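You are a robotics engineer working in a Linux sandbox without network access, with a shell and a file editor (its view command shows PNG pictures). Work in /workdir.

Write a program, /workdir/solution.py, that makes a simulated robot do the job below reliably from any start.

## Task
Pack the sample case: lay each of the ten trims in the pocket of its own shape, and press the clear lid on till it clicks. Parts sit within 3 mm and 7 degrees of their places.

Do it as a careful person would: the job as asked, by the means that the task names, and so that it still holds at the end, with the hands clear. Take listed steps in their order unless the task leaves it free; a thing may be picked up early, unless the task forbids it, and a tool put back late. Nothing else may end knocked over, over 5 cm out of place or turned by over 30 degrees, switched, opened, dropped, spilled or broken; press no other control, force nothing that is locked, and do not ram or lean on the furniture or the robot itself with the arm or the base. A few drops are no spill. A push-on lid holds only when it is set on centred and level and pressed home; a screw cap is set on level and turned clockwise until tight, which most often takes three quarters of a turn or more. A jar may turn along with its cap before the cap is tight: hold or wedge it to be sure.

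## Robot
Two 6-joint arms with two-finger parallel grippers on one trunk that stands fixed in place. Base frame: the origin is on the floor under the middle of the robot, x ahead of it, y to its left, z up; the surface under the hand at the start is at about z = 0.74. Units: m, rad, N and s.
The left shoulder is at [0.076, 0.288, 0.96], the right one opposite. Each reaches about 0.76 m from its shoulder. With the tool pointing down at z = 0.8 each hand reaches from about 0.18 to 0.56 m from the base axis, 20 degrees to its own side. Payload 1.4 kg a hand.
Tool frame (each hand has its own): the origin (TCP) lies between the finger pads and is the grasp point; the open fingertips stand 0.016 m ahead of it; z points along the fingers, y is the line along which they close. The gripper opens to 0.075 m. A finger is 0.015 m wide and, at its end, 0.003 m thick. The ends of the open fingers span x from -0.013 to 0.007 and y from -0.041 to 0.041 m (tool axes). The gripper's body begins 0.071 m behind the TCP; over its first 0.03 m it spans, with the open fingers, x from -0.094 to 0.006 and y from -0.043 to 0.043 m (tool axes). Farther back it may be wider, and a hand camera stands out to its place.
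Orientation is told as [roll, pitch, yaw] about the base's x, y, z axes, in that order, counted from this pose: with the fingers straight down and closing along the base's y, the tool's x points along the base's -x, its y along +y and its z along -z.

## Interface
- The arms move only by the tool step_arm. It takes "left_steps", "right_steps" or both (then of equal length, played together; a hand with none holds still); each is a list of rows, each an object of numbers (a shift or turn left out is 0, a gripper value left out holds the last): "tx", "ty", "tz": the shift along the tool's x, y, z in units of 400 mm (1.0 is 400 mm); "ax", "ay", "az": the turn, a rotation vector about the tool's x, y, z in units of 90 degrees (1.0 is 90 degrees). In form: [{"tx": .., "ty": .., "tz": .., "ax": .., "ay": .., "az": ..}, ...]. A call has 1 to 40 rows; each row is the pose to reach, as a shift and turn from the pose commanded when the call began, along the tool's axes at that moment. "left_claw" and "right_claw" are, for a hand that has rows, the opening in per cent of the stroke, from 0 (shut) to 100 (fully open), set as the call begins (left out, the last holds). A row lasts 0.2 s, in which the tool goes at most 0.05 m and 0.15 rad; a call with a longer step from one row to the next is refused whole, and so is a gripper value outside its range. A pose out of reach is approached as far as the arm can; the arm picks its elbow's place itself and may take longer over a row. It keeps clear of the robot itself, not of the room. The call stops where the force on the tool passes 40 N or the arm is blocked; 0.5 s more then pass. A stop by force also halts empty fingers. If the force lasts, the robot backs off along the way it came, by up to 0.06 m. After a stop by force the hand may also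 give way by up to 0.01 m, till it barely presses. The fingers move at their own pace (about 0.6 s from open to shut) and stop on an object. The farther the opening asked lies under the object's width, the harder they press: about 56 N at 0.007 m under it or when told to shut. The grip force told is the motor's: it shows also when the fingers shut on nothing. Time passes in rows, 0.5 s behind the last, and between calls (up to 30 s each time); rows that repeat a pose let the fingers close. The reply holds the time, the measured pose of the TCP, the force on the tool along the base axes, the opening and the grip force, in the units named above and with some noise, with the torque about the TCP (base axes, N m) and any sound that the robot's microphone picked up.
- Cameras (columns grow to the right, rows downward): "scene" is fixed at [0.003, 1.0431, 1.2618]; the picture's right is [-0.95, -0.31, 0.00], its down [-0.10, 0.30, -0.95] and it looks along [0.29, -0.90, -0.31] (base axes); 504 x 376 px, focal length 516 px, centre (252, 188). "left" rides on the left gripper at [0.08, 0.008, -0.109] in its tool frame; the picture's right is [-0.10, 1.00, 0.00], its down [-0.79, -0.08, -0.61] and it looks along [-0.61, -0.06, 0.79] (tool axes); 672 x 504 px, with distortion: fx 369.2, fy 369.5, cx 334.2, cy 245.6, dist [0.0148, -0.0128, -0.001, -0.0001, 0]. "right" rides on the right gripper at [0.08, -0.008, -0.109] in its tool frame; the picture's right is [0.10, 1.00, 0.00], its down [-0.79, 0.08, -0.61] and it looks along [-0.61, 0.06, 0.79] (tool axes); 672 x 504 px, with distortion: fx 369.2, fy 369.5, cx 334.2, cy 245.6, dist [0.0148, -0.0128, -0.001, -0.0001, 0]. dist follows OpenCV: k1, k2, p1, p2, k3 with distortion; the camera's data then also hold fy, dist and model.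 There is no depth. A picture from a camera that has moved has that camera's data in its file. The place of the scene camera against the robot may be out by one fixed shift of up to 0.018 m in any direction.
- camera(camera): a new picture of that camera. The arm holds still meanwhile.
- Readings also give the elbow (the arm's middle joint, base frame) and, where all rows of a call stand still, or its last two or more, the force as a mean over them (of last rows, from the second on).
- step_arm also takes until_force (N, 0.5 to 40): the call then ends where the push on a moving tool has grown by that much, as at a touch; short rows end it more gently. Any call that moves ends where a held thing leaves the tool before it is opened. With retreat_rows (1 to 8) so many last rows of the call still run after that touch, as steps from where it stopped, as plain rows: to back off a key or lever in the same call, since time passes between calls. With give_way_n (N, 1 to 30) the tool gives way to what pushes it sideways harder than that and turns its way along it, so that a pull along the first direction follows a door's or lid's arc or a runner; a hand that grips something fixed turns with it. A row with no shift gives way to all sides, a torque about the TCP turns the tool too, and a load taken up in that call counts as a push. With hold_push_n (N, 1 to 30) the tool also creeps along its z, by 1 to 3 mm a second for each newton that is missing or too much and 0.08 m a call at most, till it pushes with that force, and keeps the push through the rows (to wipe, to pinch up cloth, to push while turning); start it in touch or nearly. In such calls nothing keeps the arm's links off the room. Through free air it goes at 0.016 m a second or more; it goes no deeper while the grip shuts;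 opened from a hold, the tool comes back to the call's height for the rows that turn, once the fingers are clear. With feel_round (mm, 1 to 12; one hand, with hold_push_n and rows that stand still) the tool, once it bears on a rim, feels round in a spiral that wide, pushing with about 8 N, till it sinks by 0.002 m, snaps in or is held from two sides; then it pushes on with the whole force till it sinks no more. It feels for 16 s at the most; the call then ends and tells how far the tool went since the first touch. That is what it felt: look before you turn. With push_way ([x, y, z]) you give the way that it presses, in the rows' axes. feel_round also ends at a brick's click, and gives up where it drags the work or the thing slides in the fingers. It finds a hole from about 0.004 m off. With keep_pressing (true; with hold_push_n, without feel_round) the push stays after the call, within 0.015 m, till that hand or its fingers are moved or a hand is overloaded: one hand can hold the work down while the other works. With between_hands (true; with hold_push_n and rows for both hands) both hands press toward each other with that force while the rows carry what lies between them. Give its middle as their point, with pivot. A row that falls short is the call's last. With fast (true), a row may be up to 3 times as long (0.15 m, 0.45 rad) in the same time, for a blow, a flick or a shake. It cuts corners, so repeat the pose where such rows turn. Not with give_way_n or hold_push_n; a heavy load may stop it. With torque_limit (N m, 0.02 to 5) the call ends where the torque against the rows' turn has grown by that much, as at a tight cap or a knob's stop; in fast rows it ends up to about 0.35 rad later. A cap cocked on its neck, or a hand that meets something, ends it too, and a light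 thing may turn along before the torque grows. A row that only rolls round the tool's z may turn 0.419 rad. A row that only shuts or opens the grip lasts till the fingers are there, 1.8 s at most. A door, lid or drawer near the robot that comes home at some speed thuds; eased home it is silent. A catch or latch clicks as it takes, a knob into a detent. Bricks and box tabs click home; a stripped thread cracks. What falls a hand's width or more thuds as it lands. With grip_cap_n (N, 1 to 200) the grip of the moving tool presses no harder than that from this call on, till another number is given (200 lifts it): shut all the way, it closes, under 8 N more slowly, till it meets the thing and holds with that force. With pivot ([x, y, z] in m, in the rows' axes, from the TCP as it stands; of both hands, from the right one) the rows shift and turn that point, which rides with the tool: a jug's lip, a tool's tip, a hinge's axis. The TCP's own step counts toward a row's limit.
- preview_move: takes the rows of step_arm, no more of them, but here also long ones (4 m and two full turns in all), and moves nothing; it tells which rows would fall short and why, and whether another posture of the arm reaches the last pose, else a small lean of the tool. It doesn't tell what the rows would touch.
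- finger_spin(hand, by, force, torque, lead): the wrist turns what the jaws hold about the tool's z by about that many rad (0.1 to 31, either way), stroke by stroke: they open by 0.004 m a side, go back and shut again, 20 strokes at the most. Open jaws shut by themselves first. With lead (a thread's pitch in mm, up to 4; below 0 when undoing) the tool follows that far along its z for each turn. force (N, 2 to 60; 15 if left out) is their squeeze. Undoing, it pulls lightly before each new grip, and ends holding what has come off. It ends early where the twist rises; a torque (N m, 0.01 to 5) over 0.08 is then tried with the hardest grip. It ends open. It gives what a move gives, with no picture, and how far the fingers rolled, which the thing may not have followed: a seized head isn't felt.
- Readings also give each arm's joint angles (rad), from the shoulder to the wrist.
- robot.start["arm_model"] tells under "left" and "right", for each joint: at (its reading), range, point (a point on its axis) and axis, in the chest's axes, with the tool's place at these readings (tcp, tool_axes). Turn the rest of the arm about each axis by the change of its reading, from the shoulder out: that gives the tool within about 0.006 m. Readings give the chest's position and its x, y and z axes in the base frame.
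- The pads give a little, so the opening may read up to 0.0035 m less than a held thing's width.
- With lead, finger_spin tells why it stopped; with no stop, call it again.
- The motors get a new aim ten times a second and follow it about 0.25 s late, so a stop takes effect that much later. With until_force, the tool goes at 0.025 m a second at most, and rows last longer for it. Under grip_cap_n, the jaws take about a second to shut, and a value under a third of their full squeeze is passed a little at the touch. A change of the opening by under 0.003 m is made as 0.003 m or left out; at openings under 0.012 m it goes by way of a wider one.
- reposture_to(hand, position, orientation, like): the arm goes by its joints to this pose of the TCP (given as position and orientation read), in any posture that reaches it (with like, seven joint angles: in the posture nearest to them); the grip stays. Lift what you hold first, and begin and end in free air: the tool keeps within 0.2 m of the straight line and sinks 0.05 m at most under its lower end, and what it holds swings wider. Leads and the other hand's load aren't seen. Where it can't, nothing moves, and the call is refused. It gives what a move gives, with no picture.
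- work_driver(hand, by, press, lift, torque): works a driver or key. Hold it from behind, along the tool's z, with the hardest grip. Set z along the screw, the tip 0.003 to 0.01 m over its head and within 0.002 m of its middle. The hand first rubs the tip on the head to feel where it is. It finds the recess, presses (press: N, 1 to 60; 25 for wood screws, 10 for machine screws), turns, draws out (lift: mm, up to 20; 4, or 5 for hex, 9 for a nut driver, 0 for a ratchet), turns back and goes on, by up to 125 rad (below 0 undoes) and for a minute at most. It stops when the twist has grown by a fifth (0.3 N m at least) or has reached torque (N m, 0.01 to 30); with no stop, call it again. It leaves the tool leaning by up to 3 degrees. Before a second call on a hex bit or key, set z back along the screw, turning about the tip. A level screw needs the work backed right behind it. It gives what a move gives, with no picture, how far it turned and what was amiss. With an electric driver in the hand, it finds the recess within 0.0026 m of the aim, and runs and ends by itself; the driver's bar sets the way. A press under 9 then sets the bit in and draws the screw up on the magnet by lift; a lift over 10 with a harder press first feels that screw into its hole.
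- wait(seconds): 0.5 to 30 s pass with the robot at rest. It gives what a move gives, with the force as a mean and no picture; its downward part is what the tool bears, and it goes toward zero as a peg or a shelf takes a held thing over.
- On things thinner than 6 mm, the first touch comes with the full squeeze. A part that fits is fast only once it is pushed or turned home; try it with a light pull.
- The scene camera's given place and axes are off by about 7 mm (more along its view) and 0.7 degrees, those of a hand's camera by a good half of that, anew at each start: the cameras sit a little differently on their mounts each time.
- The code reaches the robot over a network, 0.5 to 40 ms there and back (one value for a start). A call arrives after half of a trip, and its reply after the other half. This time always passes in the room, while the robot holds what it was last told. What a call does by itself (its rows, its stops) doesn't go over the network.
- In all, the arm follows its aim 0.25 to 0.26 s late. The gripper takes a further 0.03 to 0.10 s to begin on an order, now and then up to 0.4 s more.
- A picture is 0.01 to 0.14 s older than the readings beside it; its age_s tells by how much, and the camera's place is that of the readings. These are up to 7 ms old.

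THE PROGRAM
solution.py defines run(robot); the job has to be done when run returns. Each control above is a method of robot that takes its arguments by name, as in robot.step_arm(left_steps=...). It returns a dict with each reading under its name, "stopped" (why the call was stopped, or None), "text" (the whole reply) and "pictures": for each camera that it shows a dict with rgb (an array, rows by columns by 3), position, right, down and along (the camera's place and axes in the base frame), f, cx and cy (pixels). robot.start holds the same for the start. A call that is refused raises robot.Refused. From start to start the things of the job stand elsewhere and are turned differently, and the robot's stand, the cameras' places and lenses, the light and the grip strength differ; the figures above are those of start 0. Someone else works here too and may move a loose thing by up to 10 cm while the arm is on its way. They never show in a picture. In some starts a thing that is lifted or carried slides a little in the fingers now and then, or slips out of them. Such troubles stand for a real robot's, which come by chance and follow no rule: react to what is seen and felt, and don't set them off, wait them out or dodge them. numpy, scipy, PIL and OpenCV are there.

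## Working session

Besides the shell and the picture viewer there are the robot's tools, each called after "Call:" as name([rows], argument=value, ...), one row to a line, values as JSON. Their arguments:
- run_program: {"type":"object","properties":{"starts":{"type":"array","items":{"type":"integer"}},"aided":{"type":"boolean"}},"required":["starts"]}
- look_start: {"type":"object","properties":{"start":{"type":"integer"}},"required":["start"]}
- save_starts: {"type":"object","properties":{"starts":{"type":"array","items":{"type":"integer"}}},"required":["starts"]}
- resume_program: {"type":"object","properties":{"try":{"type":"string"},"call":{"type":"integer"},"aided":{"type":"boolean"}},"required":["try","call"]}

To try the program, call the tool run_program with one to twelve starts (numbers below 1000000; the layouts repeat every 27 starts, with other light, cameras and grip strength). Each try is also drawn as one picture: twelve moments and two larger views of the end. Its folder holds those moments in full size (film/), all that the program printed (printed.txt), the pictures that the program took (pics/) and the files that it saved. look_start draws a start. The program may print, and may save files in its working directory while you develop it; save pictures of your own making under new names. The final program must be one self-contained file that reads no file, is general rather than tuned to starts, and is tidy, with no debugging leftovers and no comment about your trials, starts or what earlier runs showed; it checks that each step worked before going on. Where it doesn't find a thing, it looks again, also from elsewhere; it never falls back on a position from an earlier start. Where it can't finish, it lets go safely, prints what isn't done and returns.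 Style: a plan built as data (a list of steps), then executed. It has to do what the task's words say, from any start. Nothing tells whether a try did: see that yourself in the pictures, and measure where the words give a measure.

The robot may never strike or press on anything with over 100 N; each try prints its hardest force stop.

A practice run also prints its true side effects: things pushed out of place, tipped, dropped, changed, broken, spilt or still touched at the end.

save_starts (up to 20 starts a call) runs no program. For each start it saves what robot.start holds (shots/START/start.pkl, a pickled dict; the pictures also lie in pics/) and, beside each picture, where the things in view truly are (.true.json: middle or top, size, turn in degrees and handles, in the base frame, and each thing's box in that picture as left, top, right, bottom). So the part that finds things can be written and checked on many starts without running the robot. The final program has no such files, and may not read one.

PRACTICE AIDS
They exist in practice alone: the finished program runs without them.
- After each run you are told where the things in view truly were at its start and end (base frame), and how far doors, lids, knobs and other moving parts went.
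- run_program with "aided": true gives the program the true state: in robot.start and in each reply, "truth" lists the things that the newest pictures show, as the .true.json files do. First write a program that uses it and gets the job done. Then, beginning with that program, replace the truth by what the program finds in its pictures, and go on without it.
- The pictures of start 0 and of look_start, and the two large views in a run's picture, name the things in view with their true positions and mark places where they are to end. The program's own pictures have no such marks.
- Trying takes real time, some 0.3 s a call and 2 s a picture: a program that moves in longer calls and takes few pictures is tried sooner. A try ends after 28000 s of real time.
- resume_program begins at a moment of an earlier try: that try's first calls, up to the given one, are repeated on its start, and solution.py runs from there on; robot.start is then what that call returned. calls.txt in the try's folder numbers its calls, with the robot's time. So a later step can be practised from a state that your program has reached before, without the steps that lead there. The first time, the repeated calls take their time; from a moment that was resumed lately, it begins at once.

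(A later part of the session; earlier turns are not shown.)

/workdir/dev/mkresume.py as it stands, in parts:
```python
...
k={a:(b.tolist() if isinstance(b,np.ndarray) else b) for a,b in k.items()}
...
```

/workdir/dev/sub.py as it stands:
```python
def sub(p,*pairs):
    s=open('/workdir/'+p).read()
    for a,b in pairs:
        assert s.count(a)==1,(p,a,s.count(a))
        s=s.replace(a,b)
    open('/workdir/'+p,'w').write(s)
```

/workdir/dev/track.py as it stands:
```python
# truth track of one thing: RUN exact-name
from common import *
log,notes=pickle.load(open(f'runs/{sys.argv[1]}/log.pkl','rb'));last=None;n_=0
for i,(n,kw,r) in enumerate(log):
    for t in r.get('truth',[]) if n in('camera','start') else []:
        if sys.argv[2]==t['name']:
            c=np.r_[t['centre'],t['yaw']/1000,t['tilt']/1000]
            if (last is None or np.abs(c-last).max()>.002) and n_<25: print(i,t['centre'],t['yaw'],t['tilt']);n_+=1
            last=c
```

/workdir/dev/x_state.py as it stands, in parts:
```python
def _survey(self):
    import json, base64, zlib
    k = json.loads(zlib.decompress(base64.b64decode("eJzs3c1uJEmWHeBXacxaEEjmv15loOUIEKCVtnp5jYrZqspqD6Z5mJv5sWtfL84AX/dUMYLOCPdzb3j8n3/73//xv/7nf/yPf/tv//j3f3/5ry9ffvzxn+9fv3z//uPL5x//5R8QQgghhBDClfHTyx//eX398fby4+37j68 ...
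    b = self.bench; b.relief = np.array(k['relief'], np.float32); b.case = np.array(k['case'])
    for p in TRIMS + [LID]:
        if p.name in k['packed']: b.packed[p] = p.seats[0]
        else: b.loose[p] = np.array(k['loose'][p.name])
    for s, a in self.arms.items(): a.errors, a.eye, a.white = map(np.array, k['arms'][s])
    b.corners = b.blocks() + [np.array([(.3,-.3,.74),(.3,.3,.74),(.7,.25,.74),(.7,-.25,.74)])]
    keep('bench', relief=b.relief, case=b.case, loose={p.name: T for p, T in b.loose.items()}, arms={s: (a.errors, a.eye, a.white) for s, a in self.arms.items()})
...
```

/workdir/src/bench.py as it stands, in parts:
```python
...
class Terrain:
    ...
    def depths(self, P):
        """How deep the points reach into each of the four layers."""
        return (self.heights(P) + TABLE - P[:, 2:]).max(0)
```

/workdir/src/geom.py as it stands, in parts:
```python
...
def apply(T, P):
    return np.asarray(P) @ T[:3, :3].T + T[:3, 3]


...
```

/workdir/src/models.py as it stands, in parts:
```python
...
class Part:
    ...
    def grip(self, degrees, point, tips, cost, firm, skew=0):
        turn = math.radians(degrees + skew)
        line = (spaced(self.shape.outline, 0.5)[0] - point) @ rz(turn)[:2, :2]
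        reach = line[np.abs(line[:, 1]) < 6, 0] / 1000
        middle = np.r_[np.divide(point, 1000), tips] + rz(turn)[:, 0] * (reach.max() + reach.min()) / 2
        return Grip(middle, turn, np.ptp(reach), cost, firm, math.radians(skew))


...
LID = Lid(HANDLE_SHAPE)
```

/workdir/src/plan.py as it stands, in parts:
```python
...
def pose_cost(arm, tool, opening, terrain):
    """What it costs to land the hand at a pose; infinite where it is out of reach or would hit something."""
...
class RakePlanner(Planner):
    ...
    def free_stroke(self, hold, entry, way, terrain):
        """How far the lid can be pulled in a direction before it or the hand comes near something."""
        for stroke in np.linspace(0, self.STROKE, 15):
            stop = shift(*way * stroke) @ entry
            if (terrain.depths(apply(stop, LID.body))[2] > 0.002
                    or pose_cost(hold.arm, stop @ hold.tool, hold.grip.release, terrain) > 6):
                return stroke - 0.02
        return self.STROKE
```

View /workdir/out/m.png

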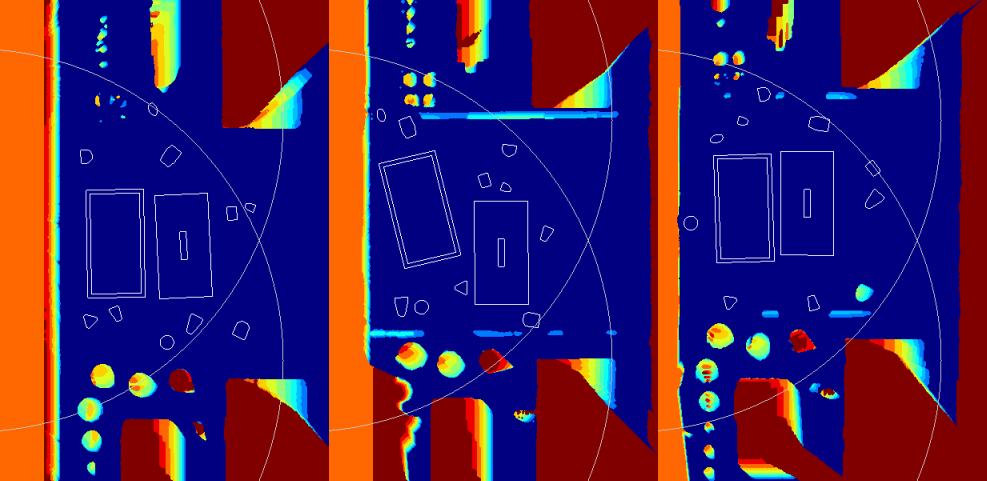

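```bash
cd /workdir; cat > /tmp/p6.py <<'E'
from sub import sub
sub('src/plan.py',
("""            if (terrain.depths(apply(stop, LID.body))[2] > 0.002
                    or pose_cost(hold.arm, stop @ hold.tool, hold.grip.release, terrain) > 6):
""","""            known, _, near, _ = terrain.depths(apply(stop, LID.body))
            if known > 0.002 or near > 0.011 or pose_cost(hold.arm, stop @ hold.tool, hold.grip.release, terrain) > 6:
"""))
sub('dev/mkresume.py',("b.relief = np.array(k['relief'], np.float32);","b.relief = np.array(k['relief'], np.float32); b.upright = np.array(k['upright'], np.float32);"))
E
PYTHONPATH=$PYTHONPATH:dev python /tmp/p6.py; PYTHONPATH=$PYTHONPATH:dev python dev/mkresume.py 035_start92 549; dev/build.sh ../dev/x_state.py
```

```text
9 ['bell cord end', 'lid']
built
```

Call:
resume_program(try="035_start92", call=549, aided=true)

```text
start 92: the program ran to its end; ended at 1274 s after 320 calls; force stops 0; side effects: none; picture: runs/036_start92/film.png
truly, at the start (base frame, m): sample case middle [0.419, -0.008, 0.75], turned -89.0 degrees; strap buckle middle [0.554, 0.209, 0.746], turned 141.0 degrees; round ring middle [0.547, -0.255, 0.745], turned -117.0 degrees; wedge cord lock middle [0.42, -0.185, 0.746], turned -156.0 degrees; strap slider middle [0.709, 0.067, 0.745], turned 95.0 degrees; triangle ring middle [0.358, -0.2, 0.745], turned -74.0 degrees; oval cord lock middle [0.512, 0.327, 0.746], turned 109.0 degrees; strap hook middle [0.61, -0.21, 0.745], turned 152.0 degrees; half-round ring middle [0.346, 0.21, 0.745], turned -86.0 degrees; ladder lock middle [0.732, -0.222, 0.745], turned -24.0 degrees; bell cord end middle [0.754, 0.084, 0.747], turned 64.0 degrees; sample case lid middle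 [0.588, -0.014, 0.764], turned -87.0 degrees; red toggle button middle [0.376, 0.301, 0.759], turned -90.0 degrees; blue toggle button middle [0.424, 0.301, 0.759], turned -90.0 degrees; button holder middle [0.4, 0.325, 0.745], turned -90.0 degrees; green toggle button middle [0.376, 0.349, 0.759], turned -90.0 degrees
truly, at the end (base frame, m): sample case middle [0.419, -0.008, 0.75], turned -89.0 degrees; strap buckle middle [0.447, 0.092, 0.762], turned -89.0 degrees; round ring middle [0.45, 0.043, 0.761], turned 71.0 degrees; wedge cord lock middle [0.45, -0.009, 0.762], turned -90.0 degrees; strap slider middle [0.45, -0.059, 0.761], turned 91.0 degrees; triangle ring middle [0.453, -0.108, 0.761], turned -89.0 degrees; oval cord lock middle [0.387, 0.093, 0.762], turned 91.0 degrees; strap hook middle [0.386, 0.043, 0.761], turned -89.0 degrees; half-round ring middle [0.389, -0.008, 0.761], turned -89.0 degrees; ladder lock middle [0.389, -0.06, 0.761], turned -88.0 degrees; bell cord end middle [0.389, -0.108, 0.763], turned -89.0 degrees; sample case lid middle [0.419, -0.008, 0.776], turned 90.0 degrees; rotor middle [0.358, -0.501, 0.747], turned -70.0 degrees; small thumb nut middle [0.358, -0.565, 0.747], turned -90.0 degrees; spring holder middle [0.38, 0.49, 0.744], turned -90.0 degrees; green toggle button middle [0.375, 0.35, 0.759], turned -91.0 degrees
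lay the bell cord end in its pocket: the bell cord end cannot be reached
press the lid on: not every trim is in its pocket
press the lid on: the lid is not as it should be in the hand
the case is packed and closed
```

```bash
cd /workdir; grep -vE "sync|  case |press 0" runs/036_start92/dbg.txt | cut -c1-135 | sed -n '10,200p' | grep -vE "seated|landed" | head -70; PYTHONPATH=$PYTHONPATH:dev python dev/track.py 036_start92 "bell cord end" | head -5;  PYTHONPATH=$PYTHONPATH:dev python dev/track.py 036_start92 "sample case lid"; PYTHONPATH=$PYTHONPATH:dev python dev/track.py 036_start92 "green toggle button"
```

```text
849s c28 p6 FAILED press the lid on not every trim is in its pocket
891s c57 p14 found bell cord end 0.7343 [0.8227 0.0825 0.7401] 81 0.001
891s c57 p14 MOVE lid left 60 90 firm rake 2.9981
902s c60 p15   refit lid 0.8 0.8 0.69 [0.7 -1 -1 -0.8 2 -8.3]
907s c63 p16   refit lid 0.85 0.55 0.65 [0.3 -0.5 0.5 -5.8 -10 13.1]
914s c67 p16   gripped 0.0156 0.016 51.9
921s c74 p17   held 0.98 0.19 0.46 [0.4 0 -0.1 -0.2 19.7 -1.2]
944s c85 p18   held 0.87 0.11 0.45 [0 -0.1 0.5 2 4.8 -6.3]
957s c94 p19   refit lid 0.71 0 0.66 [-1.5 3 -1.5 -0.3 -8.3 28.3]
960s c97 p20 found bell cord end 0.7375 [0.7103 0.1802 0.7399] 74 0.0013
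960s c97 p20 MOVE bell cord end left 51 0 firm relay 5.3436
963s c100 p21   refit bell cord end 0.68 0.68 1 [0.7 -0.7 -0.8 -0.8 -0.3 3.5]
968s c103 p22   refit bell cord end 0.65 0.01 1 [-1.4 0.1 -0.4 2.7 -1 -3.8]
973s c107 p22   gripped 0.0173 0.0197 51.8
981s c114 p23   held 0.47 0.1 0.7 [0.2 -0.2 0.7 -6.9 3.7 3.8]
981s c114 p23   held again True 0.81 0.71 [0.2 -2 1.9 104.3 33.8 -21.9]
993s c123 p24   refit bell cord end 0.77 0.77 1 [2 -2.8 -0.7 0.2 1.4 59.6]
993s c123 p24 MOVE bell cord end right 0 0 firm direct 0.0107
1008s c131 p25   refit bell cord end 0.99 0.99 1 [0.2 -1.1 0 -0.9 -0.4 -19.1]
1017s c136 p26   refit bell cord end 0.97 0.97 1 [0.1 0.3 0.4 3.4 0.2 -2.8]
1022s c140 p26   gripped 0.0179 0.0197 52.5
1028s c145 p27   held 0.95 0.25 0.67 [0 0.6 0.5 -8.7 1.6 -5.1]
1032s c148 p28   held 0.88 0.42 0.67 [0.1 0.6 0.5 8.6 -1.6 5.5]
1036s c151 p29   held 0.88 0.13 0.65 [0 1.3 -0.1 -13 -0.8 1.7]
1036s c151 p29   over seat [-1.1 0.9 -0.9 -21.3 5.8 -1.8] tips 7.1 slack 0.4
1071s c178 p35 MOVE lid left 51 90 firm relay 5.0493
1079s c181 p36   refit lid 0.72 0.5 0.8 [2.4 0.1 -0.7 9.2 6.5 -15.5]
1085s c184 p37   refit lid 0.7 0.03 0.76 [-0.9 -0.8 -0.6 5.9 4.6 2.6]
1091s c188 p37   gripped 0.0156 0.016 52.2
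1097s c195 p38   held 0.57 0 0.42 [0.2 -0.1 -0.9 -13.8 -13.4 8.3]
1097s c195 p38   held again True 0.84 0.45 [-1.1 0.3 -2.5 1.9 -4.5 6]
1110s c204 p39   refit lid 0.65 0.18 0.73 [2.7 2 -0.7 -0.3 14.5 -3.7]
1110s c204 p39 MOVE lid left 20 90 firm direct 0.5348
1113s c207 p40   refit lid 0.83 0.72 0.71 [1.1 0.6 0.2 3.4 -10.4 -2.1]
1118s c210 p41   refit lid 0.77 0.15 0.67 [-1 -0.4 -0.3 -1.1 0.1 1.2]
1130s c216 p41   gripped 0.0156 0.016 51.9
1137s c223 p42   held 0.39 0.19 0.48 [0.3 -0.3 -0.3 -6 17.7 -4.7]
1137s c223 p42   held again False 0.36 0.47 [-0.4 -0.8 -0.8 1.3 10.1 -20.8]
1137s c223 p42 SETBACK the lid is not as it should be in the hand
1143s c228 p43   held 0.36 0.06 0.47 [0.5 -0.3 0 8.8 -14.4 -16.4]
1143s c228 p43   held again False 0.26 0.46 [0.3 -2.3 0.4 -63.3 -46.8 -8]
1157s c237 p44   refit lid 0.86 0.86 0.69 [-4.7 1.1 -1.1 0.7 -0.8 -0.8]
1157s c237 p44 FAILED press the lid on the lid is not as it should be in the hand
1215s c271 p52 MOVE lid left 0 90 firm direct 0.4475
1222s c274 p53   refit lid 0.91 0.91 0.65 [2 -1.1 0.3 -1.8 2 -2.9]
1227s c277 p54   refit lid 0.87 0.81 0.61 [0.4 0 0 1.8 3.4 -2.8]
1233s c281 p54   gripped 0.0156 0.016 52
1247s c290 p55   held 0.79 0.4 0.38 [-0.9 0 -0.2 4.2 -6.7 3.6]
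1252s c293 p56   held 0.86 0.45 0.38 [-0.8 0 -0.2 3.8 -7.6 2.2]
1257s c296 p57   held 0.8 0.41 0.38 [-0.8 0 0 4.2 -6 2.6]
1257s c296 p57   over seat [-0.9 -0.2 1.7 -1.6 5.2 -5.8] tips 29.6 slack -29.6282
1263s c308 p57 HEARD snap
0 [0.822, 0.082, 0.747] 80.0 0
74 [0.847, 0.122, 0.747] 56.0 0
85 [0.712, 0.178, 0.747] 74.0 0
114 [0.346, -0.187, 0.786] 12.0 8
123 [0.346, -0.195, 0.747] 9.0 0
0 [0.588, -0.014, 0.764] -87.0 0
74 [0.726, 0.141, 0.809] -18.0 4
85 [0.636, -0.016, 0.826] -26.0 2
94 [0.645, -0.017, 0.764] -24.0 0
195 [0.55, 0.205, 0.82] -19.0 2
204 [0.562, 0.205, 0.764] -20.0 0
223 [0.421, 0.001, 0.811] -88.0 3
228 [0.555, 0.228, 0.82] -74.0 2
237 [0.559, 0.224, 0.764] -75.0 0
290 [0.421, -0.006, 0.841] 92.0 0
293 [0.418, -0.006, 0.797] 91.0 0
296 [0.419, -0.008, 0.778] 90.0 1
315 [0.419, -0.008, 0.776] 90.0 0
16 [0.376, 0.349, 0.759] -90.0 0
```

```bash
cd /workdir && ls && wc -l src/*.py && cat dev/build.sh
```

```text
__pycache__
dev
out
pics
runs
shots
solution.py
src
src_017
src_020
src_031
src_033
src_034
start0
   178 src/arm.py
   127 src/bench.py
    69 src/calib.py
    49 src/exp_base.py
   172 src/find.py
   170 src/geom.py
   643 src/job.py
   233 src/models.py
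   111 src/motion.py
   280 src/plan.py
    84 src/shapes.py
   184 src/view.py
  2300 total
#!/bin/sh
cd /workdir/src
cat geom.py shapes.py view.py models.py find.py arm.py calib.py bench.py plan.py motion.py job.py "$@" ../dev/rec.py > ../solution.py
python -m py_compile ../solution.py && echo built
```

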